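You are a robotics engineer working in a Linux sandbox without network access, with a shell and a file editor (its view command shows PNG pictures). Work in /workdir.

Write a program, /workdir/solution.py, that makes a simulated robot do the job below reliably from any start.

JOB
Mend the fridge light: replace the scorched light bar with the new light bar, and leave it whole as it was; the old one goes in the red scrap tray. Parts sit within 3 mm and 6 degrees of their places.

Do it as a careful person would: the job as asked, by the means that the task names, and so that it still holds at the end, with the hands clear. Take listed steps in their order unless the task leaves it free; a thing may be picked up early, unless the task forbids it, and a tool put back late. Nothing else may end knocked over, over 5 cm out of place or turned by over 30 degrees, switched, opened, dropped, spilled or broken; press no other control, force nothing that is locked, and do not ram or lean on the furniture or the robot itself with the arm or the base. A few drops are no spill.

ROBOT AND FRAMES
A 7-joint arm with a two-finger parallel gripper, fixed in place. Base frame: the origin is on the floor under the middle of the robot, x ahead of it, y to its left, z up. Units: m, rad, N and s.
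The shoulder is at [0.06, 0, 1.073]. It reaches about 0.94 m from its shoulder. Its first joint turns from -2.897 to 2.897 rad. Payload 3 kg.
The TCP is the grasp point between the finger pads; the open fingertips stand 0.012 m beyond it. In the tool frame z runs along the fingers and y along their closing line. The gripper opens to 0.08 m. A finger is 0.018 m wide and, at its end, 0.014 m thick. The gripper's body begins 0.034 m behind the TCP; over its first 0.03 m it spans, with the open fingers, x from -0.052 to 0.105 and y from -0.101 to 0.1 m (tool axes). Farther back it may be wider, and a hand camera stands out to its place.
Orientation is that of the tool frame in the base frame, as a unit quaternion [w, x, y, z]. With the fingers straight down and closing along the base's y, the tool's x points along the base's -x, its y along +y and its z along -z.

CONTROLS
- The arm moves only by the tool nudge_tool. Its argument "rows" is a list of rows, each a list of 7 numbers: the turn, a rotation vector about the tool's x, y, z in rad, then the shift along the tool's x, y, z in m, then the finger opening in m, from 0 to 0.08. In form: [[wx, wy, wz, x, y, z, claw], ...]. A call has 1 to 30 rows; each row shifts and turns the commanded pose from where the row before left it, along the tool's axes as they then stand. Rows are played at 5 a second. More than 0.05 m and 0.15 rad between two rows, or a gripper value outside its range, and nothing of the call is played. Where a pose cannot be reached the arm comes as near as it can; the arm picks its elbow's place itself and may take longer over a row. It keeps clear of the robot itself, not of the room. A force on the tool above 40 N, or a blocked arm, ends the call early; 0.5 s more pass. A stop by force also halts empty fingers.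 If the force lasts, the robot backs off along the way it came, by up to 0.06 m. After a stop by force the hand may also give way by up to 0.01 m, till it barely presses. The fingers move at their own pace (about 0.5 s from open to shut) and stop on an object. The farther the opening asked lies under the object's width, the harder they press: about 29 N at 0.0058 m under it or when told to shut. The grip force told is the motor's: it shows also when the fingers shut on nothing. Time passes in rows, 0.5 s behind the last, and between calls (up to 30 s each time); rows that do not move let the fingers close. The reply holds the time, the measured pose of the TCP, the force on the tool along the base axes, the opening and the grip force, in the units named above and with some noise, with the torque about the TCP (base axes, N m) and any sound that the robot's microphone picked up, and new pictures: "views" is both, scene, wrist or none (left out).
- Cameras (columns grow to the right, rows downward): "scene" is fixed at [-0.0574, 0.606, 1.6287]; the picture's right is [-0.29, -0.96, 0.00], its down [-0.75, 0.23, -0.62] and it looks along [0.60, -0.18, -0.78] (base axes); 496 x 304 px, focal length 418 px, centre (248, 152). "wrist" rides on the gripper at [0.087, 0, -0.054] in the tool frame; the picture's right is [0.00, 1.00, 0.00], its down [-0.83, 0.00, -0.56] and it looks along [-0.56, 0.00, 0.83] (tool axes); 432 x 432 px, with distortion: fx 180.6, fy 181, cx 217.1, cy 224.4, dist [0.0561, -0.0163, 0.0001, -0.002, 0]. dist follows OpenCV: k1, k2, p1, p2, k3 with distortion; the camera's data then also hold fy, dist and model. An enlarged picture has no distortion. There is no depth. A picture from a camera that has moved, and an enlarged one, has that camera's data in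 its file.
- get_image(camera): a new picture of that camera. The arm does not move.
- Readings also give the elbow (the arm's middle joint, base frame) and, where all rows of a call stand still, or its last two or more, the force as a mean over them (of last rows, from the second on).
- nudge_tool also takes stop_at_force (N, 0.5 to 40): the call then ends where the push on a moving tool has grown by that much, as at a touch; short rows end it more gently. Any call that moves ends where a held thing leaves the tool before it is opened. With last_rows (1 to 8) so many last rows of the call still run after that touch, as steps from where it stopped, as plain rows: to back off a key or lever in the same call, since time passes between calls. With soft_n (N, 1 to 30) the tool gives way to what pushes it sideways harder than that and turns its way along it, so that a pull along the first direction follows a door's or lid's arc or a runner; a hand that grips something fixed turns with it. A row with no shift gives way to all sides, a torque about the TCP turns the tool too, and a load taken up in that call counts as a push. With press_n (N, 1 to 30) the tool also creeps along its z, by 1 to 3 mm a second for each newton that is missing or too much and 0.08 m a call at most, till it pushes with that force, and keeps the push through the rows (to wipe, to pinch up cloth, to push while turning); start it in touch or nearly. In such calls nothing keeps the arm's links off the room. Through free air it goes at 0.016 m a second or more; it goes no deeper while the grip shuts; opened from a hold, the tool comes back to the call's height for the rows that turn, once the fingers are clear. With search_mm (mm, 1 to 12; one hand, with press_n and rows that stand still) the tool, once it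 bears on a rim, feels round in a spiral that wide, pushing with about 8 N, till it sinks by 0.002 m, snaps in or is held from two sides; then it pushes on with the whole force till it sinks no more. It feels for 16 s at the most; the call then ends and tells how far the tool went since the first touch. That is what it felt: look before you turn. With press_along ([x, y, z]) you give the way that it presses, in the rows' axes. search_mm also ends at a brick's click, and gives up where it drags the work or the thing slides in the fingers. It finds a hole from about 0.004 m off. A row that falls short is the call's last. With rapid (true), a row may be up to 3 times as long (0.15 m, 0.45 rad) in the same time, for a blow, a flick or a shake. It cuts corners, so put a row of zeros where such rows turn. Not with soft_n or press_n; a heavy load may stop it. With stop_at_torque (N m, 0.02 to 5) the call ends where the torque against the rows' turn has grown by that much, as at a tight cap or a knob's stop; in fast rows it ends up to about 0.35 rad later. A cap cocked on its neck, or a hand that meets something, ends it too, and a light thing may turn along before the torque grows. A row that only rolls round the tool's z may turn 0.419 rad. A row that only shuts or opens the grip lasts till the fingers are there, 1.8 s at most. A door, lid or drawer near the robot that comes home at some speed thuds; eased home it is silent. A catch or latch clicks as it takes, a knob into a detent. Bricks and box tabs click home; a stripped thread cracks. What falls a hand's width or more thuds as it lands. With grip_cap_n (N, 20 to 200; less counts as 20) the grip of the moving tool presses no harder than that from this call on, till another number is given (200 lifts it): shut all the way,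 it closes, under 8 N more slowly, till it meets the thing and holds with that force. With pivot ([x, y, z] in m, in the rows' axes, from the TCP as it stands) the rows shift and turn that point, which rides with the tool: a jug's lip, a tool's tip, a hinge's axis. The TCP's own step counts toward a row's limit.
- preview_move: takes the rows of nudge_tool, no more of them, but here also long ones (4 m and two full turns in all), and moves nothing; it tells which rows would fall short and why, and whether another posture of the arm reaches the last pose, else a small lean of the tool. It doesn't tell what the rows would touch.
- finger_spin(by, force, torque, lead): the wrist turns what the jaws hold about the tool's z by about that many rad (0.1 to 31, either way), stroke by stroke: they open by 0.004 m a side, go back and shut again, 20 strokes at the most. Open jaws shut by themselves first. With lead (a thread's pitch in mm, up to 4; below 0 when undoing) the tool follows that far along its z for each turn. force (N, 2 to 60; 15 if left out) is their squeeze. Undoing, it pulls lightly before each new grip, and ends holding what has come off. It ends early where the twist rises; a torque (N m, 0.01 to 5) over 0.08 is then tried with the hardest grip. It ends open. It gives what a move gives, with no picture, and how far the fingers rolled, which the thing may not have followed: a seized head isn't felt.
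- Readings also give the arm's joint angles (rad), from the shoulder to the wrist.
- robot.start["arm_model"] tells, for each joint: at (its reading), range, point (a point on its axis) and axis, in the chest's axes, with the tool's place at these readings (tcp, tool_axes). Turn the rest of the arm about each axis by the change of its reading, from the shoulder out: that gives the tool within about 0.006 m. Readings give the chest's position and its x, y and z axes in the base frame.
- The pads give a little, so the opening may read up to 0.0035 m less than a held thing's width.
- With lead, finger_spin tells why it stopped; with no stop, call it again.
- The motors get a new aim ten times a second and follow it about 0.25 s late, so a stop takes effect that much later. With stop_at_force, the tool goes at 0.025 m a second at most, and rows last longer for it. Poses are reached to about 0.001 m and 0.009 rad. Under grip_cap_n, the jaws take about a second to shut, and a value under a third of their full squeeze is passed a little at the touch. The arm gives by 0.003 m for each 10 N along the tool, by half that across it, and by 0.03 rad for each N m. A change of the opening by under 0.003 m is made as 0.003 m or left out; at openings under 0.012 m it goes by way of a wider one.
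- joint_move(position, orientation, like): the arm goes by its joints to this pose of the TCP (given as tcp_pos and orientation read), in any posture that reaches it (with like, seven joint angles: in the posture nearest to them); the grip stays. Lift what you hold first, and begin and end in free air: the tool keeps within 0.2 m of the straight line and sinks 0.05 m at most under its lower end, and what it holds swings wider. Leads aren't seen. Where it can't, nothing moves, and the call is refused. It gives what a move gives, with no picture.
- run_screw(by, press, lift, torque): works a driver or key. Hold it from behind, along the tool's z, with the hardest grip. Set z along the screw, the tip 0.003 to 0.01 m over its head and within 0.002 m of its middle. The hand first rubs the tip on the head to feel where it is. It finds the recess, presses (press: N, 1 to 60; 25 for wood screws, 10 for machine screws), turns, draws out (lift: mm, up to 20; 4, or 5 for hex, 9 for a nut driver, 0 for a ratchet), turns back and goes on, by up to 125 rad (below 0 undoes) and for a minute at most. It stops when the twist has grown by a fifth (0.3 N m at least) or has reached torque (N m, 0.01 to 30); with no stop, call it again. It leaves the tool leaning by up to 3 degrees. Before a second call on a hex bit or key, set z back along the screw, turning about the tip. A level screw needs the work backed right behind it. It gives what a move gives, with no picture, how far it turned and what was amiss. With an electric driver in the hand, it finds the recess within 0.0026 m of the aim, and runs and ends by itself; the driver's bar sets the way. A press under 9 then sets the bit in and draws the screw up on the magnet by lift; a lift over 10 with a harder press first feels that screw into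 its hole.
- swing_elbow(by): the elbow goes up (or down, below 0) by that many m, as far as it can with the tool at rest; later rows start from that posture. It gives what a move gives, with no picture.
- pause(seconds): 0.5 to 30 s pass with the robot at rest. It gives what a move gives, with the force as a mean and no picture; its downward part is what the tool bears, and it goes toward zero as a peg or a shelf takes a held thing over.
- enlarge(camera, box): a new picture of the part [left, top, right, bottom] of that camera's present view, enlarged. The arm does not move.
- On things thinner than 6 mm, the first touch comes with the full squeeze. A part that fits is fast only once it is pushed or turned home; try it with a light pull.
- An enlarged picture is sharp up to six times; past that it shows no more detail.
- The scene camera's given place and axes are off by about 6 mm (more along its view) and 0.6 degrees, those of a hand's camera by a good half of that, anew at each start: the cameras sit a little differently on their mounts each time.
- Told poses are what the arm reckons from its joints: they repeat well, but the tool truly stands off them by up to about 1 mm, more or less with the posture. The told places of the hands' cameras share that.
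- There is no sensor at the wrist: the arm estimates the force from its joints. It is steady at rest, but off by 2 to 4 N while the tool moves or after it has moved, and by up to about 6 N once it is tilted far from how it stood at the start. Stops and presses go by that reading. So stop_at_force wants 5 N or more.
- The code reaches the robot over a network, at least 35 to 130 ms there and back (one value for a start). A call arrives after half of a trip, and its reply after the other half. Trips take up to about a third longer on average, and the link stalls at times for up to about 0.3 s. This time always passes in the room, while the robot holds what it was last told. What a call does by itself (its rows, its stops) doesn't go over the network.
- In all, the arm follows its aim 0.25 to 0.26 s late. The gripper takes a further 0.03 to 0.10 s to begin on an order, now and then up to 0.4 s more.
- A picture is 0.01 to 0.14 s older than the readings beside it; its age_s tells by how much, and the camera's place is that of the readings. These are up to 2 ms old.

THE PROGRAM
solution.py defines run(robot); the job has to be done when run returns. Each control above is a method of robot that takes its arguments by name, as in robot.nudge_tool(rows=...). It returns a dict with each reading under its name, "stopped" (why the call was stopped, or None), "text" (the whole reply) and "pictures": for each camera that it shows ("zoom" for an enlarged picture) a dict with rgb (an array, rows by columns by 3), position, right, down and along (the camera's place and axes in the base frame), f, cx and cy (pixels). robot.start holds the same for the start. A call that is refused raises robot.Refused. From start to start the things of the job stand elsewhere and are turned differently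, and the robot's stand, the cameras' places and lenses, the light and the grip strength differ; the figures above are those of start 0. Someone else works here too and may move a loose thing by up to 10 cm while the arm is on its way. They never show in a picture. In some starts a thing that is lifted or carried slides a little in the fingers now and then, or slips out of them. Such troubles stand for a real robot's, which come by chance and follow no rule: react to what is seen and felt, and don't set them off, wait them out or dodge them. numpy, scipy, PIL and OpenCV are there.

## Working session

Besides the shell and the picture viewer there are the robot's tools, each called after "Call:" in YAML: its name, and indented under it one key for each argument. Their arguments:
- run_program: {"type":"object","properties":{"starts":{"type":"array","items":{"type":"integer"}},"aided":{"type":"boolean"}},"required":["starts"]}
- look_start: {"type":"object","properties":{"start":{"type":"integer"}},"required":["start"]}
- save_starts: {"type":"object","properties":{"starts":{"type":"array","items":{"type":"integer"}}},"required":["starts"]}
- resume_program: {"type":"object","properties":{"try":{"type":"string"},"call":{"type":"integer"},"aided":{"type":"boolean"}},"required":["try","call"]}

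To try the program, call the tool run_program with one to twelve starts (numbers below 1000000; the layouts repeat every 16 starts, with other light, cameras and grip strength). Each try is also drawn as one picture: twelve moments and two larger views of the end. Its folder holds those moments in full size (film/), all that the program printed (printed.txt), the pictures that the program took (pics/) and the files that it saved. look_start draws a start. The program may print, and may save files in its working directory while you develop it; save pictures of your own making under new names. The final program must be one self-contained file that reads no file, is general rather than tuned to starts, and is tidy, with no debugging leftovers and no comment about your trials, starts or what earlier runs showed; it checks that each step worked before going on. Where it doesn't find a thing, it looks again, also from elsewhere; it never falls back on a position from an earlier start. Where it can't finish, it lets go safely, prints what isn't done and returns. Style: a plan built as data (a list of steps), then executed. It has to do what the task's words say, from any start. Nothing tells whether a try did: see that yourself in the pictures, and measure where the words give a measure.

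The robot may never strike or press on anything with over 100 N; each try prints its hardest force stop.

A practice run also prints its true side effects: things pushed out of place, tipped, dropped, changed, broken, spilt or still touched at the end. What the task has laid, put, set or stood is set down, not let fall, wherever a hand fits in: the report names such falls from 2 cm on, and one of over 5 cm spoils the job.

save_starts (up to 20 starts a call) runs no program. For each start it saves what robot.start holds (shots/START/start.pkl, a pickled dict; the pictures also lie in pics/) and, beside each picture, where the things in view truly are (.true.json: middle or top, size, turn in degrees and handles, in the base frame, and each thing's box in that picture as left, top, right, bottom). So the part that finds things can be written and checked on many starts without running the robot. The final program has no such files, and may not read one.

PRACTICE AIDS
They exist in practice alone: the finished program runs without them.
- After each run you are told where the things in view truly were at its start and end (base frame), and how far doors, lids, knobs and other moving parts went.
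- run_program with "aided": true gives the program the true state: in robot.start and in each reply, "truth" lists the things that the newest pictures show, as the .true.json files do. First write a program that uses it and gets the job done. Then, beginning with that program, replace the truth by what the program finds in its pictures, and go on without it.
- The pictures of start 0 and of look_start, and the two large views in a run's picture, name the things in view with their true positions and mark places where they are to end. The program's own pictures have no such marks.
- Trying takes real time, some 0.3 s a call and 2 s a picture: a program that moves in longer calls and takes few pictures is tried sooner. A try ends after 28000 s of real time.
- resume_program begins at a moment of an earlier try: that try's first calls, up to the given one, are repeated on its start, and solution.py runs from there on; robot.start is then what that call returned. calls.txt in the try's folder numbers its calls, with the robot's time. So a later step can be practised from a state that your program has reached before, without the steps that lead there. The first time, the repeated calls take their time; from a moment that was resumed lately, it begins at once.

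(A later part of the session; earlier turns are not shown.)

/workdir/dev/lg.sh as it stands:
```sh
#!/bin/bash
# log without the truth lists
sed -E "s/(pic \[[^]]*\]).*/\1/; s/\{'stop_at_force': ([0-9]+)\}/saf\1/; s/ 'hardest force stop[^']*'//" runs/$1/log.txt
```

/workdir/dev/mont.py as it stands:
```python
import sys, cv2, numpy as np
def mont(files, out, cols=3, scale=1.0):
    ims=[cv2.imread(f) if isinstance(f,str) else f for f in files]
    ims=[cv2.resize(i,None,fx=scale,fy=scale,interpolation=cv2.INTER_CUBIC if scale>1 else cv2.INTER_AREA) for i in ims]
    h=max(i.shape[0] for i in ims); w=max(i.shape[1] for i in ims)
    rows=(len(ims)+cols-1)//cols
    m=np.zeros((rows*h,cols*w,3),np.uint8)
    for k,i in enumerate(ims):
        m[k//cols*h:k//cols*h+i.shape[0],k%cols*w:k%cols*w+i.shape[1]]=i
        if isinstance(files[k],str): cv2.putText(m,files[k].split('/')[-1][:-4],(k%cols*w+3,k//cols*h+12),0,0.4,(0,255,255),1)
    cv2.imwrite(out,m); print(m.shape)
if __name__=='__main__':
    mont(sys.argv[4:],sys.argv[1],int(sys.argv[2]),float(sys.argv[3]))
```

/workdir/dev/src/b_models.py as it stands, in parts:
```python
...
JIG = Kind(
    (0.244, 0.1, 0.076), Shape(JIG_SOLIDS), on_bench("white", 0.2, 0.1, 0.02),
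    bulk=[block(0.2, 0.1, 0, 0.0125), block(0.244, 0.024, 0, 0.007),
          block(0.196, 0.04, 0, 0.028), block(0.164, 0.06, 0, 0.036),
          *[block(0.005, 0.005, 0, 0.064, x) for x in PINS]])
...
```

```bash
cd /workdir; cat > dev/lg.py <<'E'
import sys,re,glob
# condensed log: lg.py run [from] [to] [v]
f=glob.glob('/workdir/runs/%s*/log.txt'%sys.argv[1])[0]
a=int(sys.argv[2]) if len(sys.argv)>2 else 0; b=int(sys.argv[3]) if len(sys.argv)>3 else 99999; v=len(sys.argv)>4
n=0
for l in open(f):
    l=l.rstrip(); m=re.match(r'  #(\d+) ',l)
    if m: n=int(m.group(1))
    if not a<=n<=b: continue
    if ' pic [' in l:
        if v and sys.argv[4]=='t': print(l)
        continue
    if m and not v and not ('stopped' in l or 'heard' in l or 'press' in l or "['" in l): continue
    l=re.sub(r"\{'stop_at_force': (\d+)\}",r'saf\1',l); l=re.sub(r' \(cpu [\d.]+\)','',l); l=re.sub(r' q7 \S+','',l); l=re.sub(r' err .*? F ',' F ',l)
    l=re.sub(r'stopped in row (\d+): touch.*?( \[|$)',r'TOUCH\2',l)
    if not v and re.match(r'(find|inspect_grip|    fit JIG)',l): continue
    print(l[:200])
E
python3 dev/lg.py 010
```

```text
hunt
    matches white [[0.544, 0.262, 0.628, 2.4], [0.168, 0.484, 0.788, 2.3], [0.143, 0.332, 0.571, 3.0]]
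    fit COVERED_JIG sup 0.92  at 267.6 623.1 741.2 | 1 1 2347  moved -7.5 -0.2 1.2 | 1 -0 -53
hunt
    matches red [[0.674, 0.293, 0.38, 2.3], [0.07, 0.371, 0.345, 3.1], [0.066, 0.746, 0.723, 1.0]]
    fit TRAY sup 1.00  at 190.8 -155.8 -1.8 | 1 1 3094  moved 0.4 4.1 -1.8 | 1 -1 -1
    matches white [[0.356, 0.418, 0.513, 1.7], [0.201, 0.211, 0.703, 1.0], [0.156, 0.316, 0.578, 1.1]]
    fit NEW_BAR sup 0.88  at 185.4 28.3 -0.3 | -0 0 2536  moved -2.0 0.9 -0.3 | 0 0 41
    matches white [[0.381, 0.381, 0.855, 6.02], [0.246, 0.278, 0.565, 5.6], [0.208, 0.428, 0.683, 0.63]]
    fit LEAFLET sup 1.00  at -106.4 211.0 -0.0 | -0 0 168  moved -33.8 -17.8 -0.0 | 0 0 -364
calibrate
  #17 t30.1 n12 saf6 at -0.4 -0.2 87.4 | -0 -0 -2  F [0.1, -1.9, 0.1] w20.4/20 g0 stopped in row 7: the force on the tool changed by as much a
   correction -0.4 1.3 0.9 | -9 -4 -8 jig 271.7 625.8 740.0 | 0 0 -786
move cover bench
    fit COVER sup 1.00  at -0.3 -0.1 34.4 | -0 2 1  moved -0.2 0.2 0.4 | -0 2 0
pick cover
  #24 t38.9 n6  at 0.1 0.1 82.6 | -1 -3 -2  F [-0.2, 0.2, -0.8] w50.3/0 g36  ['heard: pop']
   grip -0.1 -0.0 31.7 | 0 -4 -0
lay
    fit COVER sup 0.98  at 24.8 137.3 52.3 | 0 -1 1  moved 0.3 0.4 -0.0 | -0 -3 1
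   grip -0.4 -0.4 31.7 | 0 -1 -1
  #29 t46.2 n7 saf6 at 25.2 137.9 32.1 | 1 -2 1  F [0.5, -1.9, 0.4] w50.4/0 g36 stopped in row 5: the force on the tool changed by as much a
    fit COVER sup 1.00  at 25.2 137.8 0.4 | -0 1 -0  moved -0.4 -0.6 0.4 | -0 1 -2
move diffuser bench
    fit DIFFUSER sup 0.61  at -0.4 -0.6 56.4 | 0 1 2  moved -0.4 -0.4 0.4 | 0 1 1
pick diffuser
   grip 0.4 -0.0 16.8 | 0 -3 -0
lay
    fit DIFFUSER sup 1.00  at 0.4 -137.3 52.1 | 1 -1 -0  moved 0.7 0.3 -0.0 | 0 -2 1
   grip -0.3 -0.3 16.9 | -0 -1 -1
  #43 t65.2 n7 saf6 at -0.5 -137.1 17.2 | 1 -2 0  F [-0.4, -1.0, 0.0] w25.0/0 g36 stopped in row 5: the force on the tool changed by as much a
    fit DIFFUSER sup 0.98  at -0.1 -137.1 0.9 | -0 -1 -0  moved 0.1 -0.4 0.9 | -0 -1 -1
move first clip bench
    fit CLIP sup 1.00  at 55.8 -0.0 56.1 | -0 0 1  moved 0.1 0.3 0.1 | -0 0 0
pick first clip
  #52 t77.1 n6  at 55.5 1.2 87.5 | 1 -2 1  F [0.3, -1.6, -0.9] w15.1/0 g37  ['heard: pop']
   grip 0.1 -0.0 14.7 | -0 -2 -0
lay
    fit CLIP sup 1.00  at -113.3 -99.5 52.7 | -0 -0 2  moved -0.1 0.3 0.6 | -0 0 0
   grip 0.2 -0.3 14.1 | 0 -2 -0
  #57 t84.5 n7 saf6 at -112.9 -98.7 14.7 | 1 -2 1  F [-2.0, -2.3, 0.7] w15.1/0 g36 stopped in row 5: the force on the tool changed by as much a
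    fit CLIP sup 1.00  at -113.1 -98.9 0.5 | -0 -0 1  moved -0.1 -0.6 0.5 | -0 -0 -0
move second clip bench
    fit CLIP sup 1.00  at -56.9 -0.1 56.4 | -0 -0 1  moved -0.4 0.2 0.4 | -0 -0 -0
pick second clip
  #66 t96.4 n6  at -56.9 1.3 87.6 | -1 -3 1  F [-0.8, -1.3, 0.2] w15.1/0 g36  ['heard: pop']
   grip 0.3 -0.0 14.3 | 0 -4 -0
lay
    fit CLIP sup 1.00  at -87.2 -149.1 51.7 | -2 1 2  moved 0.5 0.3 0.3 | -0 0 0
   grip -0.2 -0.3 13.9 | 0 -4 -0
  #71 t103.5 n7 saf6 at -88.2 -148.7 14.5 | -1 -3 1  F [-0.6, -0.3, -0.1] w15.1/0 g36 stopped in row 5: the force on the tool changed by as much a
    fit CLIP sup 1.00  at -88.3 -148.9 0.4 | -0 -0 1  moved -0.3 -0.4 0.4 | -0 -0 -0
move reflector bench
    fit REFLECTOR sup 0.72  at -0.2 -0.3 46.2 | -0 -0 0  moved -0.1 0.1 0.2 | -0 -0 -1
pick reflector
   grip -0.7 -0.0 14.1 | -0 1 0
lay
    fit REFLECTOR sup 0.89  at -225.9 -61.6 52.2 | 4 7 1  moved -0.2 0.3 -0.2 | -0 4 0
   grip -0.6 -0.3 14.3 | 0 -3 -0
  #85 t122.8 n7 saf6 at -226.3 -60.7 14.4 | -0 -4 1  F [-0.1, -0.9, -0.4] w33.1/0 g36 stopped in row 5: the force on the tool changed by as much a
    fit REFLECTOR sup 0.91  at -225.5 -61.0 0.7 | -0 -2 -1  moved 0.1 -0.5 0.7 | -0 -2 -2
move scorched bar tray
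    fit SCORCHED_BAR sup 0.75  at -0.4 0.1 33.9 | -0 4 0  moved 0.2 0.7 -0.1 | -0 4 -2
pick scorched bar
   grip -0.8 -0.0 16.4 | -0 -7 -0
    fit TRAY sup 0.99  at 189.6 -155.8 -0.2 | -0 1 3092  moved -1.2 -6.8 -0.2 | -0 1 5
lay
    fit SCORCHED_BAR sup 0.81  at 188.2 -154.0 56.4 | 0 -4 -48  moved -0.5 0.3 0.1 | -0 -3 -0
   grip -0.2 -0.3 16.3 | 0 -4 0
  #101 t143.7 n7 saf6 at 188.2 -153.2 20.3 | -0 -4 -47  F [0.5, -1.1, 0.4] w23.2/0 g36 stopped in row 5: the force on the tool changed by as much a
    fit SCORCHED_BAR sup 0.88  at 188.9 -153.2 4.4 | 0 0 -48  moved 0.4 -0.4 0.7 | 0 0 -1
move new bar seat
    fit NEW_BAR sup 0.14  at 179.1 24.0 0.2 | -0 0 2522  moved 5.3 0.8 0.2 | -0 0 -6
hunt
    matches white [[0.355, 0.425, 0.518, 1.7], [0.3, 0.16, 0.546, 2.3], [0.26, 0.068, 0.746, 2.3]]
    fit NEW_BAR sup 0.95  at 184.2 30.6 -0.2 | -0 1 2531  moved -1.2 1.1 -0.2 | 0 0 44
    fit NEW_BAR sup 0.87  at 183.8 30.6 0.0 | -2 1 2531  moved 0.3 0.3 0.2 | 0 2 0
pick new bar
   grip -1.9 -0.0 17.2 | 0 2 0
fit
    fit NEW_BAR sup 0.77  at -0.4 2.7 78.9 | 3 -1 1  moved 0.5 0.4 0.5 | -0 -1 1
   grip -2.3 -0.4 16.7 | 0 3 -1
  #121 t172.7 n6 saf6 at -2.8 0.5 51.0 | -3 3 -1  F [0.0, -1.0, 2.3] w23.2/0 g36 stopped in row 5: the force on the tool changed by as much a
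    fit NEW_BAR sup 0.86  at 0.1 0.6 33.8 | -0 3 -1  moved -0.4 0.4 -0.2 | -0 3 0
move reflector seat
    fit REFLECTOR sup 0.89  at -225.5 -60.9 0.8 | -0 -4 -1  moved 0.1 0.1 0.1 | -0 -2 0
pick reflector
   grip -0.2 -0.0 15.0 | -0 8 0
fit
    fit REFLECTOR sup 0.74  at -1.3 0.3 77.8 | -4 6 1  moved -0.5 0.2 -0.5 | 1 8 2
   grip 0.1 -0.2 15.5 | -1 -0 -2
  #136 t192.2 n6 saf6 at -0.5 0.1 61.6 | -1 2 -2  F [-0.8, -2.1, 1.5] w33.1/0 g37 stopped in row 5: the force on the tool changed by as much a
    fit REFLECTOR sup 0.83  at -0.1 0.0 47.5 | 0 -15 0  moved -0.5 -0.2 1.5 | 0 -15 -0
    fit REFLECTOR sup 0.86  at -0.1 0.0 47.6 | 0 -19 1  moved 0.1 0.0 0.1 | 0 -3 0
pick reflector
   grip -0.1 -0.0 14.0 | -0 20 0
fit
    fit REFLECTOR sup 0.58  at -1.7 -0.6 76.7 | -1 14 0  moved -1.2 0.2 -1.7 | -0 16 1
   grip 0.9 -0.2 15.8 | 0 4 -1
  #151 t209.6 n6 saf6 at 0.3 -0.1 61.8 | -2 4 1  F [0.1, -1.6, 2.2] w33.1/0 g36 stopped in row 6: the force on the tool changed by as much a
    fit REFLECTOR sup 0.83  at 0.5 -0.1 48.0 | -0 -18 2  moved 0.9 0.1 2.0 | -0 -18 2
    fit REFLECTOR sup 0.85  at 0.7 -0.0 48.3 | -0 -22 1  moved 0.1 -0.0 0.3 | -0 -4 -1
pick reflector
   grip 0.4 -0.0 13.9 | -0 22 0
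fit
    fit REFLECTOR sup 0.60  at -2.0 -0.5 75.6 | -1 21 -0  moved -1.5 0.2 -2.5 | -0 20 1
   grip 1.6 -0.2 16.4 | 0 2 -1
  #166 t226.6 n6 saf6 at 0.8 0.6 62.3 | -6 -0 -2  F [0.3, -1.2, -0.5] w32.9/0 g35 stopped in row 6: the force on the tool changed by as much a
    fit REFLECTOR sup 0.87  at 0.8 0.3 47.9 | -0 -16 -2  moved 0.6 0.0 1.9 | -0 -16 -2
    fit REFLECTOR sup 0.84  at 0.8 0.2 48.5 | -0 -24 0  moved 0.0 0.0 0.6 | -0 -8 2
pick reflector
   grip 0.5 -0.0 13.8 | -0 24 0
fit
    fit REFLECTOR sup 0.61  at -1.0 -0.5 77.0 | -1 7 -4  moved -0.4 0.1 -1.2 | 0 7 -3
   grip 0.9 -0.1 15.1 | -0 17 3
  #181 t243.5 n6 saf6 at 1.1 -0.0 62.8 | -5 11 -2  F [0.2, -1.5, 1.8] w32.9/0 g36 stopped in row 5: the force on the tool changed by as much a
    fit REFLECTOR sup 0.68  at 0.3 0.3 46.6 | -0 -4 -2  moved 0.5 0.3 0.6 | -0 -4 -1
move second clip seat
    fit CLIP sup 1.00  at -87.5 -148.8 0.6 | -0 -0 0  moved 0.4 -0.1 0.2 | -0 0 0
pick second clip
   grip 0.3 -0.0 15.9 | -0 0 0
fit
    fit CLIP sup 1.00  at -55.8 0.1 77.7 | -4 -1 -3  moved -0.1 0.3 -0.2 | -0 0 -0
   grip 0.4 -0.3 16.1 | 0 0 0
  #195 t260.7 n6 saf6 at -55.4 0.3 74.2 | -3 1 -2  F [0.1, -1.3, 2.0] w15.1/0 g36 stopped in row 4: the force on the tool changed by as much a
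  #196 t262.4 n6 {'press_n': 28} at -55.9 0.2 72.7 | 3 3 -2  F [-2.2, -11.1, 27.3] w15.1/0 g36  ['heard: snap']
    fit CLIP sup 1.00  at -56.5 -0.1 56.5 | -0 -0 1  moved -0.4 0.1 0.5 | -0 -0 0
move first clip seat
    fit CLIP sup 1.00  at -112.8 -99.1 0.3 | -0 -0 1  moved 0.3 -0.3 -0.2 | -0 0 -0
pick first clip
  #203 t272.2 n11 saf6 at -112.6 -98.9 12.8 | -6 -2 -2  F [-1.3, -2.6, 1.8] w36.0/36 g0 stopped in row 11: the force on the tool changed by as much
   grip -0.1 -0.0 13.7 | 0 -2 -0
fit
    fit CLIP sup 1.00  at 56.5 -0.2 79.1 | -4 0 -3  moved -0.1 0.4 0.6 | -0 0 0
   grip 0.0 -0.4 13.1 | 0 -2 -0
  #211 t281.3 n6 saf6 at 56.1 -0.2 71.0 | -6 -2 -2  F [1.5, -1.2, 1.1] w15.1/0 g36 stopped in row 3: the force on the tool changed by as much a
  #212 t283.1 n6 {'press_n': 28} at 55.9 0.1 69.7 | 1 -2 1  F [-2.4, -10.2, 28.7] w15.1/0 g36  ['heard: snap']
    fit CLIP sup 0.94  at 56.0 0.0 56.1 | -0 -0 -0  moved -0.1 0.2 0.1 | -0 -0 -0
move diffuser seat
    fit DIFFUSER sup 0.97  at -0.3 -137.4 0.7 | -0 -2 0  moved -0.1 0.1 -0.1 | -0 -1 0
pick diffuser
  #219 t293.0 n11 saf6 at 0.0 -137.6 12.6 | -3 1 -2  F [-0.9, -1.7, 1.2] w46.0/46 g0 stopped in row 11: the force on the tool changed by as much
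   grip 0.1 -0.0 12.8 | 0 5 0
lay
    fit DIFFUSER sup 1.00  at 0.2 -137.9 51.4 | -4 -1 -1  moved -0.0 0.3 -0.4 | 0 2 1
   grip 0.1 -0.3 13.2 | -0 3 -1
  #226 t302.5 n7 saf6 at -0.3 -137.7 13.5 | -3 3 -2  F [0.5, -0.9, 0.7] w25.0/0 g36 stopped in row 5: the force on the tool changed by as much a
    fit DIFFUSER sup 0.97  at -0.3 -137.9 0.8 | -0 -1 -1  moved 0.1 -0.6 0.8 | -0 -1 -1
    fit DIFFUSER sup 0.97  at -0.3 -137.8 1.0 | -0 -2 -1  moved 0.0 0.1 0.2 | -0 -1 0
pick diffuser
   grip 0.4 -0.0 17.1 | -0 4 0
fit
    fit DIFFUSER sup 0.86  at -0.4 -0.1 77.7 | -4 0 -2  moved 0.2 0.4 -0.6 | 0 3 -0
   grip 0.2 -0.4 17.7 | -0 1 0
  #242 t320.1 n6 saf6 at -0.2 0.1 74.1 | -3 1 -1  F [0.3, -1.6, 1.1] w25.0/0 g35 stopped in row 5: the force on the tool changed by as much a
    fit DIFFUSER sup 0.70  at -0.3 -0.4 57.6 | -0 0 14  moved -0.4 -0.4 1.6 | -0 0 14
    fit DIFFUSER sup 0.76  at 0.0 -0.5 58.0 | -0 -1 15  moved 0.4 -0.2 0.4 | -0 -2 1
pick diffuser
   grip 0.2 -0.0 16.7 | -0 2 0
fit
    fit DIFFUSER sup 0.92  at -0.4 -0.6 76.6 | -4 1 -2  moved -0.2 0.3 -1.4 | -0 2 -1
   grip 0.4 -0.3 18.1 | 0 1 1
  #257 t336.3 n6 saf6 at 0.3 -0.4 74.6 | -3 1 -1  F [0.4, -1.9, 0.6] w25.0/0 g36 stopped in row 6: the force on the tool changed by as much a
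    fit DIFFUSER sup 0.56  at -0.2 0.1 56.3 | -0 1 -0  moved -0.4 -0.1 0.3 | -0 1 -1
move cover seat
    fit COVER sup 1.00  at 25.6 137.5 0.3 | -0 1 0  moved 0.3 -0.3 -0.2 | 0 0 -0
pick cover
   grip -0.0 -0.0 32.2 | 0 -0 -0
fit
    fit COVER sup 0.99  at 0.5 -0.4 78.6 | 1 -0 -1  moved 0.2 0.3 0.1 | -1 -0 -1
   grip -0.2 -0.3 32.2 | 1 -0 1
  #271 t353.4 n6 saf6 at 0.0 0.3 68.0 | 3 -1 1  F [0.7, -0.5, 1.3] w50.4/0 g36 stopped in row 4: the force on the tool changed by as much a
  #272 t355.2 n6 {'press_n': 28} at -0.0 0.2 66.5 | 6 2 -1  F [-1.8, -9.4, 27.5] w50.4/0 g36  ['heard: snap']
    fit COVER sup 1.00  at -0.4 -0.1 34.3 | -0 2 -2  moved -0.2 -0.2 0.3 | -0 2 -1
withdraw
```

```bash
cd /workdir; dev/lg.sh 010_start5 | grep -E '^  #(9[5-9]|1[01][0-9]|12[0-3]|19[2-9]|20[0-5]) t' | sed -E 's/ q7.*//' | cut -c1-150; cd runs/010_start5; ls fit/*.jpg | grep -E 'REFL|DIFF' | grep -E 'fit/(0[3-9]|13[0-9]|14[0-9]|24|23)' | tr '\n' ' '; python3 /workdir/dev/mont.py /workdir/pics/m1.png 4 1.1 fit/03[0-9]*DIFF*.jpg fit/24[0-5]*DIFF*.jpg fit/07[0-9]*REFL*.jpg fit/13[2-9]*REFL*.jpg fit/12[0-9]*NEW*.jpg fit/11[7-9]*NEW*.jpg fit/27*COVER*.jpg fit/26[7-9]*COVER*.jpg
```

```text
  #95 t135.6 n2  at -1.1 2.3 95.3 | 1 -2 2  err -0.6 2.2 0.6 | 1 -2 2  F [0.0, -0.8, -1.7] w23.2/0 g36
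  #96 t138.0 n9  at 186.8 -160.8 90.4 | 0 -6 -56  err -0.5 1.7 0.0 | 1 0 -1  F [1.0, -0.8, -0.9] w23.2/0 g36
  #98 t139.4 n3  at 188.3 -153.7 72.1 | 0 -6 -47  err -0.6 2.0 -0.1 | 1 1 3  F [0.6, -1.2, -0.7] w23.2/0 g36
  #100 t142.1 n10 saf6 at 188.1 -153.0 25.3 | 0 -6 -47  err -1.4 3.0 0.3 | 1 -2 3  F [0.3, -0.6, -0.3] w23.2/0 g36
  #101 t143.7 n7 saf6 at 188.2 -153.2 20.3 | -0 -4 -47  err -1.2 2.9 8.3 | 0 -0 3  F [0.5, -1.1, 0.4] w23.2/0 g36
  #102 t144.9 n2  at 188.2 -153.2 20.3 | -0 -4 -47  err -1.3 2.9 0.0 | 0 -0 3  F [0.6, -1.1, 0.3] w34.3/34 g0
  #103 t146.4 n5  at 188.6 -153.5 72.7 | -0 -4 -47  err -0.8 2.6 0.7 | 0 -0 3  F [-0.5, -0.9, -1.9] w34.3/34 g0
  #105 t148.6 n7  at 183.1 23.8 68.9 | -1 2 -615  err -2.0 1.3 0.1 | -1 2 -2  F [0.0, -1.6, -0.2] w38.2/38 g0
  #107 t152.5 n16  at 200.4 -74.6 360.0 | 4 2 -1398  err -2.4 -0.7 0.0 | 2 4 -4  F [-0.9, -2.0, -0.3] w80.0/80 g0
  #110 t158.4 n16  at 183.4 33.2 69.1 | -3 1 -612  err -2.1 1.7 0.5 | -3 0 -1  F [-0.3, -1.2, 0.5] w37.9/38 g0
  #112 t159.4 n1  at 183.6 33.1 68.7 | -5 2 -612  err -1.6 1.9 -0.1 | -6 0 -2  F [-0.1, -1.6, 0.2] w37.9/38 g0
  #113 t162.2 n11 saf6 at 183.1 33.0 17.3 | -3 1 -612  err -2.0 1.6 0.5 | -3 0 -2  F [0.2, -0.7, 0.5] w37.9/38 g0
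  #114 t163.9 n5  at 183.1 32.8 17.2 | -3 1 -612  err -1.9 1.5 0.4 | -3 0 -2  F [0.0, -0.5, 0.3] w23.2/0 g36
  #115 t165.3 n4  at 183.8 33.0 69.5 | -5 2 -612  err -1.4 2.0 0.7 | -6 0 -2  F [-0.3, -0.7, 0.1] w23.2/0 g36
  #116 t167.3 n7  at -2.4 2.8 95.4 | 4 -0 -0  err -0.5 2.8 0.2 | 4 -2 -0  F [0.5, -2.3, -1.9] w23.2/0 g36
  #118 t168.2 n1  at -3.4 2.5 84.6 | 6 2 -1  err -1.1 2.8 0.9 | 5 -1 0  F [-0.3, -2.5, 0.3] w23.2/0 g36
  #119 t168.9 n1  at -2.3 0.6 83.6 | -6 4 -1  err -0.0 0.9 -0.1 | -6 1 0  F [-0.3, -1.8, 0.4] w23.2/0 g36
  #120 t171.1 n8 saf6 at -2.7 0.4 55.0 | -3 3 -1  err -0.4 0.8 0.3 | -4 -0 0  F [0.0, -2.1, 1.4] w23.2/0 g36
  #121 t172.7 n6 saf6 at -2.8 0.5 51.0 | -3 3 -1  err -0.5 0.9 6.3 | -4 -0 0  F [0.0, -1.0, 2.3] w23.2/0 g36
  #122 t173.9 n2  at -2.8 0.5 51.0 | -3 3 -1  err -0.5 0.9 -0.0 | -4 -0 0  F [0.0, -0.7, 2.3] w38.2/38 g0
  #123 t175.6 n6  at -0.3 0.6 124.4 | -3 3 -1  err -0.3 0.6 -0.6 | -3 3 -1  F [0.5, -1.4, -0.9] w38.2/38 g0
  #193 t258.4 n1  at -55.4 0.1 83.3 | -3 1 -2  err 0.2 0.4 0.2 | -3 1 -2  F [0.2, -0.5, 0.6] w15.1/0 g36
  #194 t259.3 n2 saf6 at -55.4 0.2 75.9 | -3 1 -2  err 0.1 0.5 -0.2 | -3 1 -2  F [0.3, -1.6, 0.8] w15.1/0 g36
  #195 t260.7 n6 saf6 at -55.4 0.3 74.2 | -3 1 -2  err 0.1 0.6 8.1 | -3 1 -2  F [0.1, -1.3, 2.0] w15.1/0 g36
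  #196 t262.4 n6 {'press_n': 28} at -55.9 0.2 72.7 | 3 3 -2  err -0.3 0.5 -1.5 | 3 3 -2  F [-2.2, -11.1, 27.3] w15.1/0 g36
  #197 t264.4 n2  at -55.9 0.2 72.7 | 3 3 -2  err -0.3 0.5 -0.0 | 3 3 -2  F [0.0, -1.4, 1.6] w36.2/36 g0
  #198 t266.4 n7  at 0.5 0.4 111.2 | -4 0 -2  err 0.5 0.4 -13.8 | -4 0 -2  F [0.9, -0.5, 0.3] w36.2/36 g0
  #200 t268.6 n7  at -113.3 -98.7 54.2 | -6 -2 -2  err -0.3 0.1 -13.3 | -6 -2 -2  F [1.0, -1.7, -0.2] w36.2/36 g0
  #202 t269.5 n1  at -112.8 -98.9 53.8 | -6 -2 -2  err -0.1 0.2 -13.5 | -6 -2 -2  F [0.9, -1.9, -0.5] w36.2/36 g0
  #203 t272.2 n11 saf6 at -112.6 -98.9 12.8 | -6 -2 -2  err 0.2 0.2 -2.5 | -6 -2 -2  F [-1.3, -2.6, 1.8] w36.0/36 g0
  #204 t272.9 n1  at -112.8 -99.1 13.9 | -6 -2 -2  err -0.1 -0.1 0.1 | -6 -2 -2  F [-0.9, -1.7, 0.8] w36.2/36 g0
  #205 t274.7 n5  at -112.8 -99.1 14.0 | -6 -2 -2  err -0.1 -0.1 0.2 | -6 -2 -2  F [-0.9, -1.9, 0.8] w15.1/0 g36
fit/034_10_DIFFUSER.jpg fit/041_11_DIFFUSER.jpg fit/046_12_DIFFUSER.jpg fit/076_22_REFLECTOR.jpg fit/083_23_REFLECTOR.jpg fit/088_24_REFLECTOR.jpg fit/132_37_REFLECTOR.jpg fit/139_39_REFLECTOR.jpg fit/141_41_REFLECTOR.jpg fit/148_42_REFLECTOR.jpg fit/231_66_DIFFUSER.jpg fit/237_67_DIFFUSER.jpg fit/245_69_DIFFUSER.jpg fit/247_71_DIFFUSER.jpg (1425, 1900, 3)
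```

View /workdir/pics/m1.png

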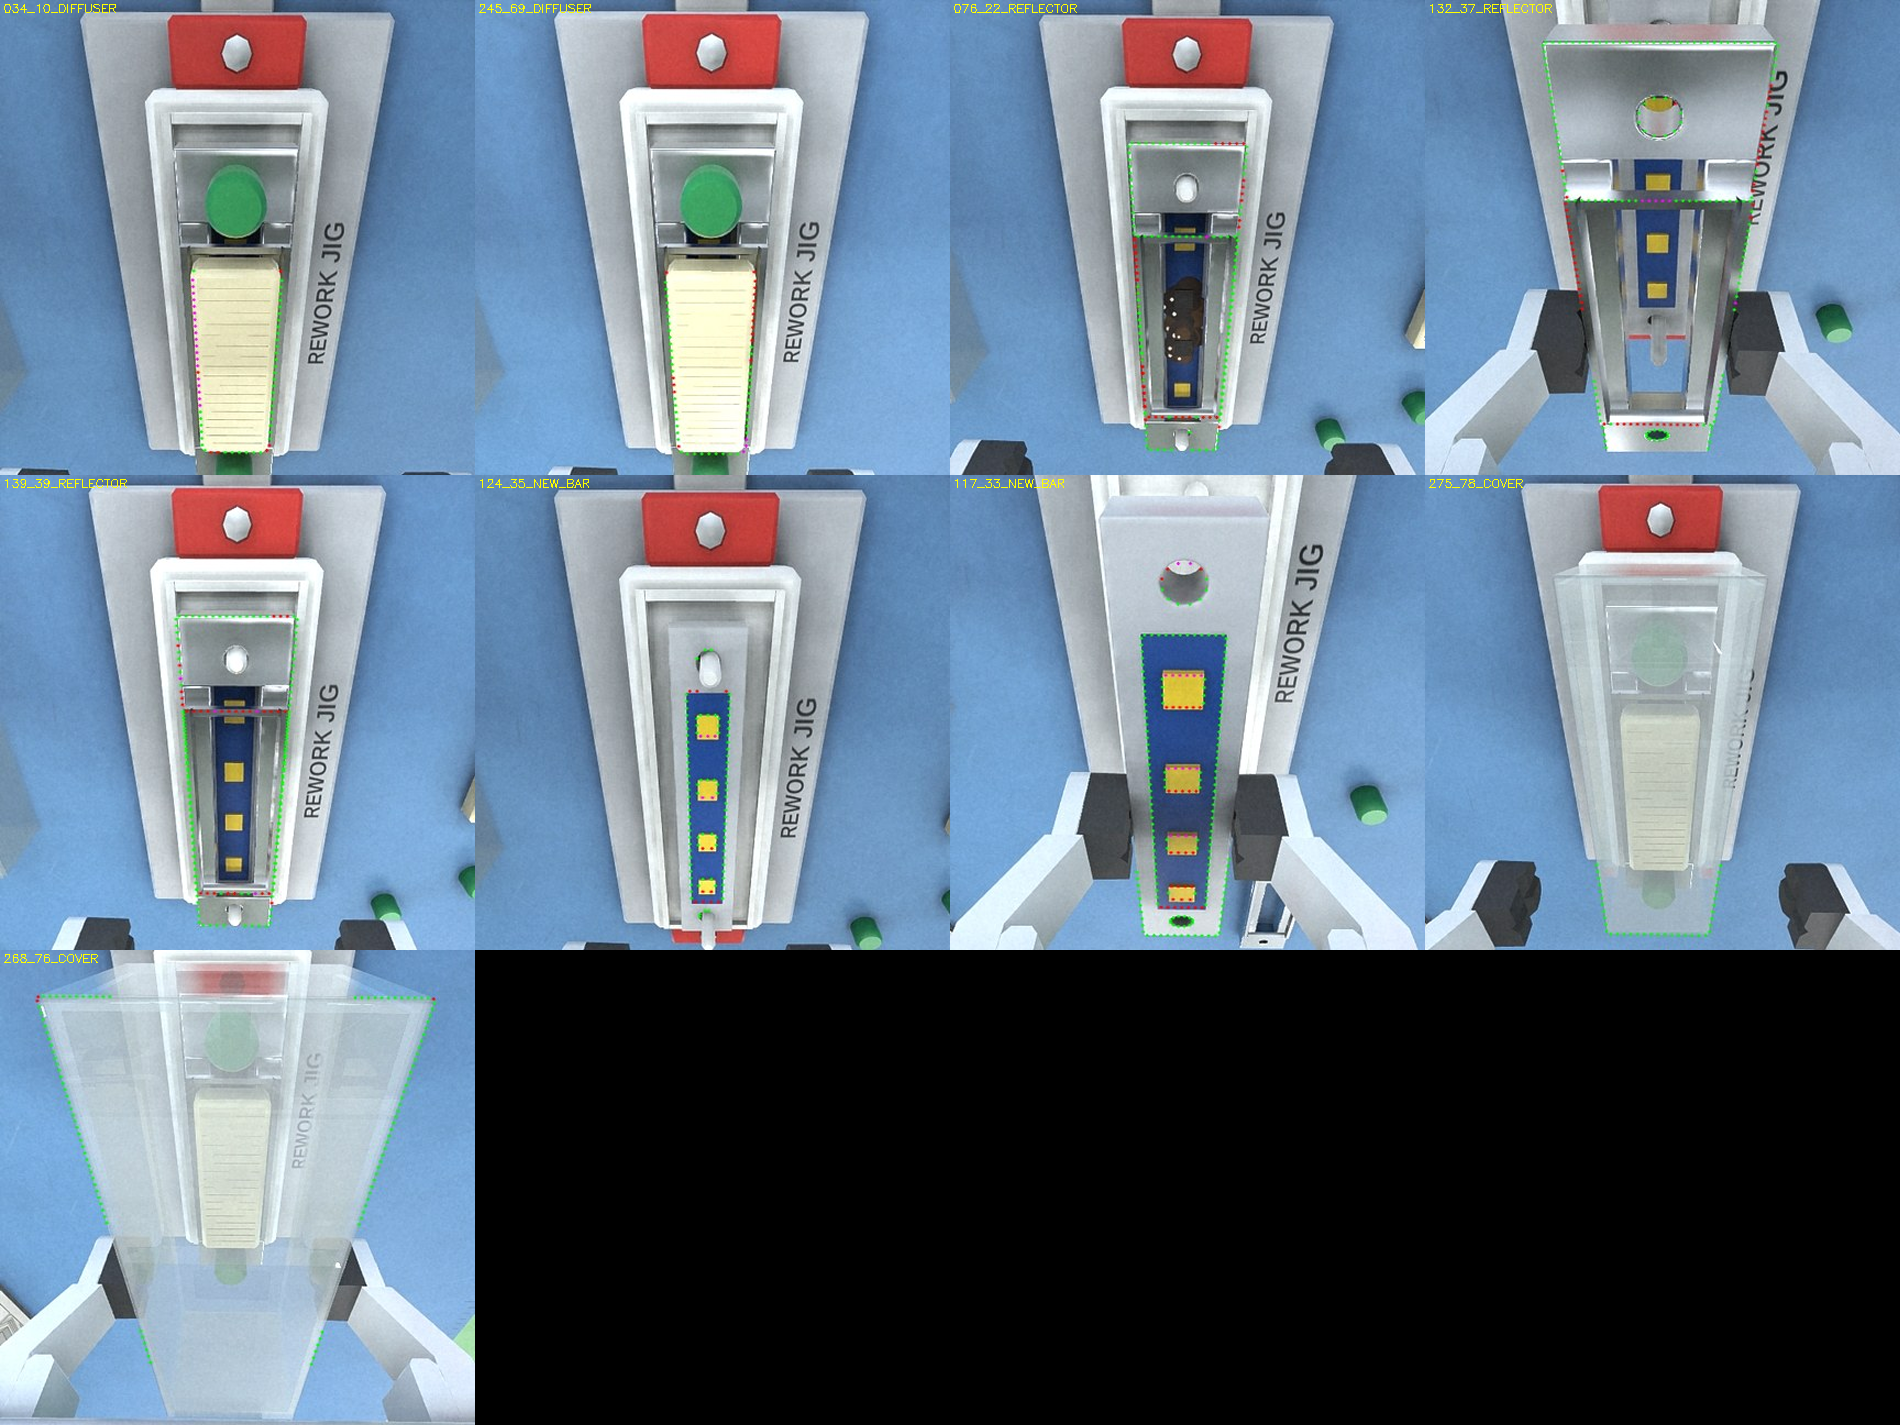

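```bash
cd /workdir && cat dev/src/a_head.py dev/src/b_models.py
```

```text
"""Mend the fridge light: strip it, scrap the scorched bar and rebuild it round the new one."""
import itertools
from dataclasses import dataclass, replace

import cv2
import numpy as np
from numpy.linalg import inv, norm
from scipy.spatial import ConvexHull
from scipy.spatial.transform import Rotation

# What is to be done, how, and with what. The light is rebuilt in the leaflet's order.
PLAN = [
    ("find the light, the tray and the new bar", "survey"),
    ("take the cover off", "move", "cover", "bench"),
    ("take the diffuser out", "move", "diffuser", "bench"),
    ("pull the first clip", "move", "first clip", "bench"),
    ("pull the second clip", "move", "second clip", "bench"),
    ("lift the reflector off", "move", "reflector", "bench"),
    ("lay the scorched bar in the scrap tray", "move", "scorched bar", "tray"),
    ("set the new bar on the pins", "move", "new bar", "seat"),
    ("put the reflector back", "move", "reflector", "seat"),
    ("push the second clip home", "move", "second clip", "seat"),
    ("push the first clip home", "move", "first clip", "seat"),
    ("put the diffuser back", "move", "diffuser", "seat"),
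    ("snap the cover on", "move", "cover", "seat"),
]


class Setback(Exception):
    """Something did not go as meant; the step can look again and retry."""


class Stuck(Exception):
    """The job cannot be finished."""


# ---------------------------------------------------------------- poses and solids

def pose(shift=(0, 0, 0), turn=(0, 0, 0)):
    """The 4x4 pose with this position and rotation vector."""
    T = np.eye(4)
    T[:3, :3] = cv2.Rodrigues(np.array(turn, float))[0]
    T[:3, 3] = shift
    return T


def shift_of(T):
    return T[:3, 3]


def turn_of(T):
    return Rotation.from_matrix(T[:3, :3]).as_rotvec()


def heading_of(T):
    return np.arctan2(T[1, 0], T[0, 0])


def raised(T, height):
    return pose((0, 0, height)) @ T


def moved(T, points):
    return np.asarray(points) @ T[:3, :3].T + T[:3, 3]


def grid(*axes):
    return np.array(list(itertools.product(*axes)), float)


def span(low, high, step):
    return np.linspace(low, high, int(np.ceil((high - low) / step)) + 1)


def ring(radius, z, x=0.0, corners=24):
    angle = np.arange(corners) * 2 * np.pi / corners
    return np.c_[x + radius * np.cos(angle), radius * np.sin(angle), np.full(corners, z)]


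def rect(length, width, z, x=0.0, y=0.0):
    return np.array([(x + i * length / 2, y + j * width / 2, z)
                     for i, j in ((1, 1), (-1, 1), (-1, -1), (1, -1))])


def block(length, width, bottom, top, x=0.0, bevel=0.0):
    """The corners of a box, with all its edges bevelled if asked."""
    if not bevel:
        return np.vstack([rect(length, width, z, x) for z in (bottom, top)])
    short, slim = length - 2 * bevel, width - 2 * bevel
    return np.vstack([block(short, slim, bottom, top, x),
                      block(length, slim, bottom + bevel, top - bevel, x),
                      block(short, width, bottom + bevel, top - bevel, x)])


def faces(points):
    """The planes (outward normal, offset) that bound the points' convex hull."""
    return np.unique(ConvexHull(points).equations.round(9), axis=0)


DOWN = pose(turn=(np.pi, 0, 0))  # from an upright thing's axes to those of the tool over it


# ---------------------------------------------------------------- the things and the hand

# How a colour changes across an edge, outside to inside: weights of R, G, B and |R - B|.
PALE, WARM, RED = (0, 0, 0, -1), (1, 0, -1, 0), (1, -1, 0, 0)
GREEN, BLUE = (-0.5, 1, -0.5, 0), (-1, 0, 1, 0)
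DARK, ANY = (-0.33, -0.33, -0.33, 0), (0, 0, 0, 0)

# Surface colours, whatever their brightness: blueness, greenness and how far they may be off.
HUES = {"bench": (0.29, 0, 0.14), "white": (0, 0, 0.14), "haze": (0.08, 0, 0.11),
        "red": (-0.48, -0.29, 0.3), "green": (0.2, 0.33, 0.2), "cream": (-0.12, 0.04, 0.11)}


class Shape:
    """Convex solids, seen by their outlines, and flat marks on them, each with its edge tint."""

    def __init__(self, solids, marks=()):
        pieces = [*solids, *marks]
        self.corners = np.vstack([points for points, _ in pieces])
        ends = np.cumsum([len(points) for points, _ in pieces])
        spans = [(np.arange(end - len(points), end), tint)
                 for (points, tint), end in zip(pieces, ends)]
        self.solids, self.marks = spans[:len(solids)], spans[len(solids):]


@dataclass(eq=False)
class Kind:
    """A sort of thing. Its frame lies in the middle of its underside, with x along it."""
    size: tuple            # length, width, height
    shape: Shape
    sketch: list           # its look from above: (hue, outline), painted in this order
    bulk: list = None      # the solids to keep clear of, if not just its box
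    grip_z: float = 0.0    # height of the TCP over its underside in a plain grasp
    opening: float = 0.0   # finger opening to take it with
    snaps: bool = False    # a push fit

    def __post_init__(self):
        length, width, height = self.size
        self.box = block(length, width, 0, height)
        self.bulk = self.bulk or [self.box]
        self.bounds = [faces(solid) for solid in self.bulk]
        self.skin = grid(span(-length / 2, length / 2, 0.012),
                         span(-width / 2, width / 2, 0.012), (0, height))


def on_bench(hue, length, width, z):
    """The sketch of a plain thing, seen at about the height z, with bench all round it."""
    off = 0.009 + 0.6 * z
    return [(hue, rect(length, width, z)),
            *[("bench", rect(length, 0.012, z, y=side * (width / 2 + off))) for side in (1, -1)],
            *[("bench", rect(0.012, width, z, x=side * (length / 2 + off))) for side in (1, -1)]]


def light_bar(leds):
    marks = [(rect(0.094, 0.014, 0.012), BLUE)]
    marks += [(rect(0.0073, 0.0073, 0.0132, x), WARM) for x in leds]
    marks += [(ring(0.0036, 0.012, x, 12), DARK) for x in PINS]
    return Kind((0.132, 0.024, 0.012), Shape([(block(0.132, 0.024, 0, 0.012), PALE)], marks),
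                on_bench("white", 0.132, 0.024, 0.008), grip_z=0.0168, opening=0.038)


PINS = (0.056, -0.056)
NEW_BAR = light_bar(leds=(-0.036, -0.012, 0.012, 0.036))
SCORCHED_BAR = light_bar(leds=(-0.036, 0.036))
REFLECTOR = Kind(
    (0.136, 0.034, 0.013),
    Shape([(block(0.136, 0.034, 0, 0.0098), None), (block(0.083, 0.033, 0.0098, 0.013), None)],
          [(rect(0.136, 0.034, 0.0098), ANY), (rect(0.083, 0.033, 0.013), ANY)]
          + [(ring(0.0036, 0.0098, x, 12), ANY) for x in PINS]),
    on_bench("white", 0.136, 0.034, 0.01), grip_z=0.0145, opening=0.054)
CLIP = Kind(
    (0.016, 0.016, 0.0146),
    Shape([(np.vstack([ring(0.008, 0), ring(0.008, 0.0125), ring(0.0066, 0.0146)]), GREEN)]),
    on_bench("green", 0.015, 0.015, 0.008), grip_z=0.015, opening=0.036, snaps=True)
DIFFUSER = Kind(
    (0.076, 0.026, 0.013), Shape([(block(0.076, 0.026, 0, 0.013, bevel=0.002), WARM)]),
    on_bench("cream", 0.076, 0.026, 0.008), grip_z=0.017, opening=0.046)
COVER = Kind(
    (0.1545, 0.0503, 0.042),
    Shape([(block(0.1545, 0.0503, 0.0405, 0.0415), PALE)]),
    on_bench("haze", 0.16, 0.056, 0.03), grip_z=0.032, opening=0.074, snaps=True)
TRAY = Kind(
    (0.18, 0.11, 0.024), Shape([(block(0.18, 0.11, 0, 0.024), RED)]),
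    on_bench("red", 0.18, 0.11, 0.018),
    bulk=[block(0.006, 0.11, 0, 0.024, x) for x in (-0.087, 0.087)]
    + [block(0.18, 0.006, 0, 0.024) + (0, y, 0) for y in (-0.052, 0.052)])
TRAY_FLOOR = (0.168, 0.098, 0.004)
JIG_SOLIDS = [(block(0.2, 0.1, 0, 0.0125, bevel=0.002), PALE), (block(0.244, 0.024, 0, 0.004), PALE),
              (block(0.164, 0.06, 0.012, 0.034), None),
              *[(block(0.018, 0.04, 0.0125, 0.028, x, 0.0015), RED) for x in (-0.089, 0.089)]]
JIG = Kind(
    (0.244, 0.1, 0.076), Shape(JIG_SOLIDS), on_bench("white", 0.2, 0.1, 0.02),
    bulk=[block(0.2, 0.1, 0, 0.0125), block(0.244, 0.024, 0, 0.007),
          block(0.196, 0.04, 0, 0.028), block(0.164, 0.06, 0, 0.036),
          *[block(0.005, 0.005, 0, 0.064, x) for x in PINS]])
COVERED_JIG = replace(JIG, shape=Shape([*JIG_SOLIDS, (block(0.1545, 0.0503, 0.034, 0.0757), PALE)]))
# The leaflet's frame lies in its front edge, from which it leans back over its foot.
LEAFLET_RUNGS = [rect(0.42, 0.002, z, y=0.001 + 0.553 * z) for z in (0, 0.08, 0.265)]
LEAFLET = Kind(
    (0.42, 0.193, 0.265),
    Shape([(np.vstack(LEAFLET_RUNGS[:2]), PALE), (np.vstack(LEAFLET_RUNGS[1:]), None)]),
    [("white", rect(0.42, 0.03, 0, y=0.015)), ("bench", rect(0.42, 0.02, 0, y=-0.012)),
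     *[("bench", rect(0.03, 0.02, 0, x, 0.01)) for x in (-0.228, 0.228)]],
    bulk=[np.vstack([*LEAFLET_RUNGS, rect(0.42, 0.002, 0, y=0.193)])])

# The light's parts from the bottom up, and their seats in the jig's frame.
SEATS = {
    "scorched bar": (SCORCHED_BAR, (0, 0, 0.034)),
    "new bar": (NEW_BAR, (0, 0, 0.034)),
    "reflector": (REFLECTOR, (0, 0, 0.046)),
    "first clip": (CLIP, (PINS[0], 0, 0.056)),
    "second clip": (CLIP, (PINS[1], 0, 0.056)),
    "diffuser": (DIFFUSER, (0, 0, 0.056)),
    "cover": (COVER, (0, 0, 0.034)),
}

FINGERTIP = 0.0126  # how far the fingers stand beyond the TCP
WIDE_OPEN = 0.08
HAND_BODY = np.vstack(
    [grid(span(-0.035, 0.035, 0.014), span(-0.101, 0.101, 0.014), [-0.034]),
     grid(span(-0.052, 0.105, 0.014), span(-0.05, 0.05, 0.014), [-0.034]),
     grid((-0.035, 0.035), (-0.101, 0.101), (-0.06, -0.09)),
     grid((-0.052, 0.11), (-0.05, 0.05), (-0.06, -0.09))]
    + [ring(0.065, z, corners=10) for z in (-0.12, -0.17, -0.22, -0.27)])


def fingers(opening):
    """The solids of both fingers in the tool's frame: for each its tip and its shank."""
    tip = grid((-0.009, 0.009), (0, 0.014), (-0.006, FINGERTIP))
    shank = np.vstack([grid((-0.01, 0.01), (0.004, 0.015), [-0.006]),
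                       grid((-0.011, 0.011), (0.006, 0.028), [-0.034])])
    return [(solid + (0, opening / 2, 0)) * (1, side, 1)
            for solid in (tip, shank) for side in (1, -1)]


def hand_points(opening):
    """Points all over the hand, in the tool's frame."""
    tips = grid(span(-0.009, 0.009, 0.005), opening / 2 + span(0, 0.014, 0.005), [FINGERTIP])
    return np.vstack([tips, tips * (1, -1, 1), *fingers(opening), HAND_BODY])
```

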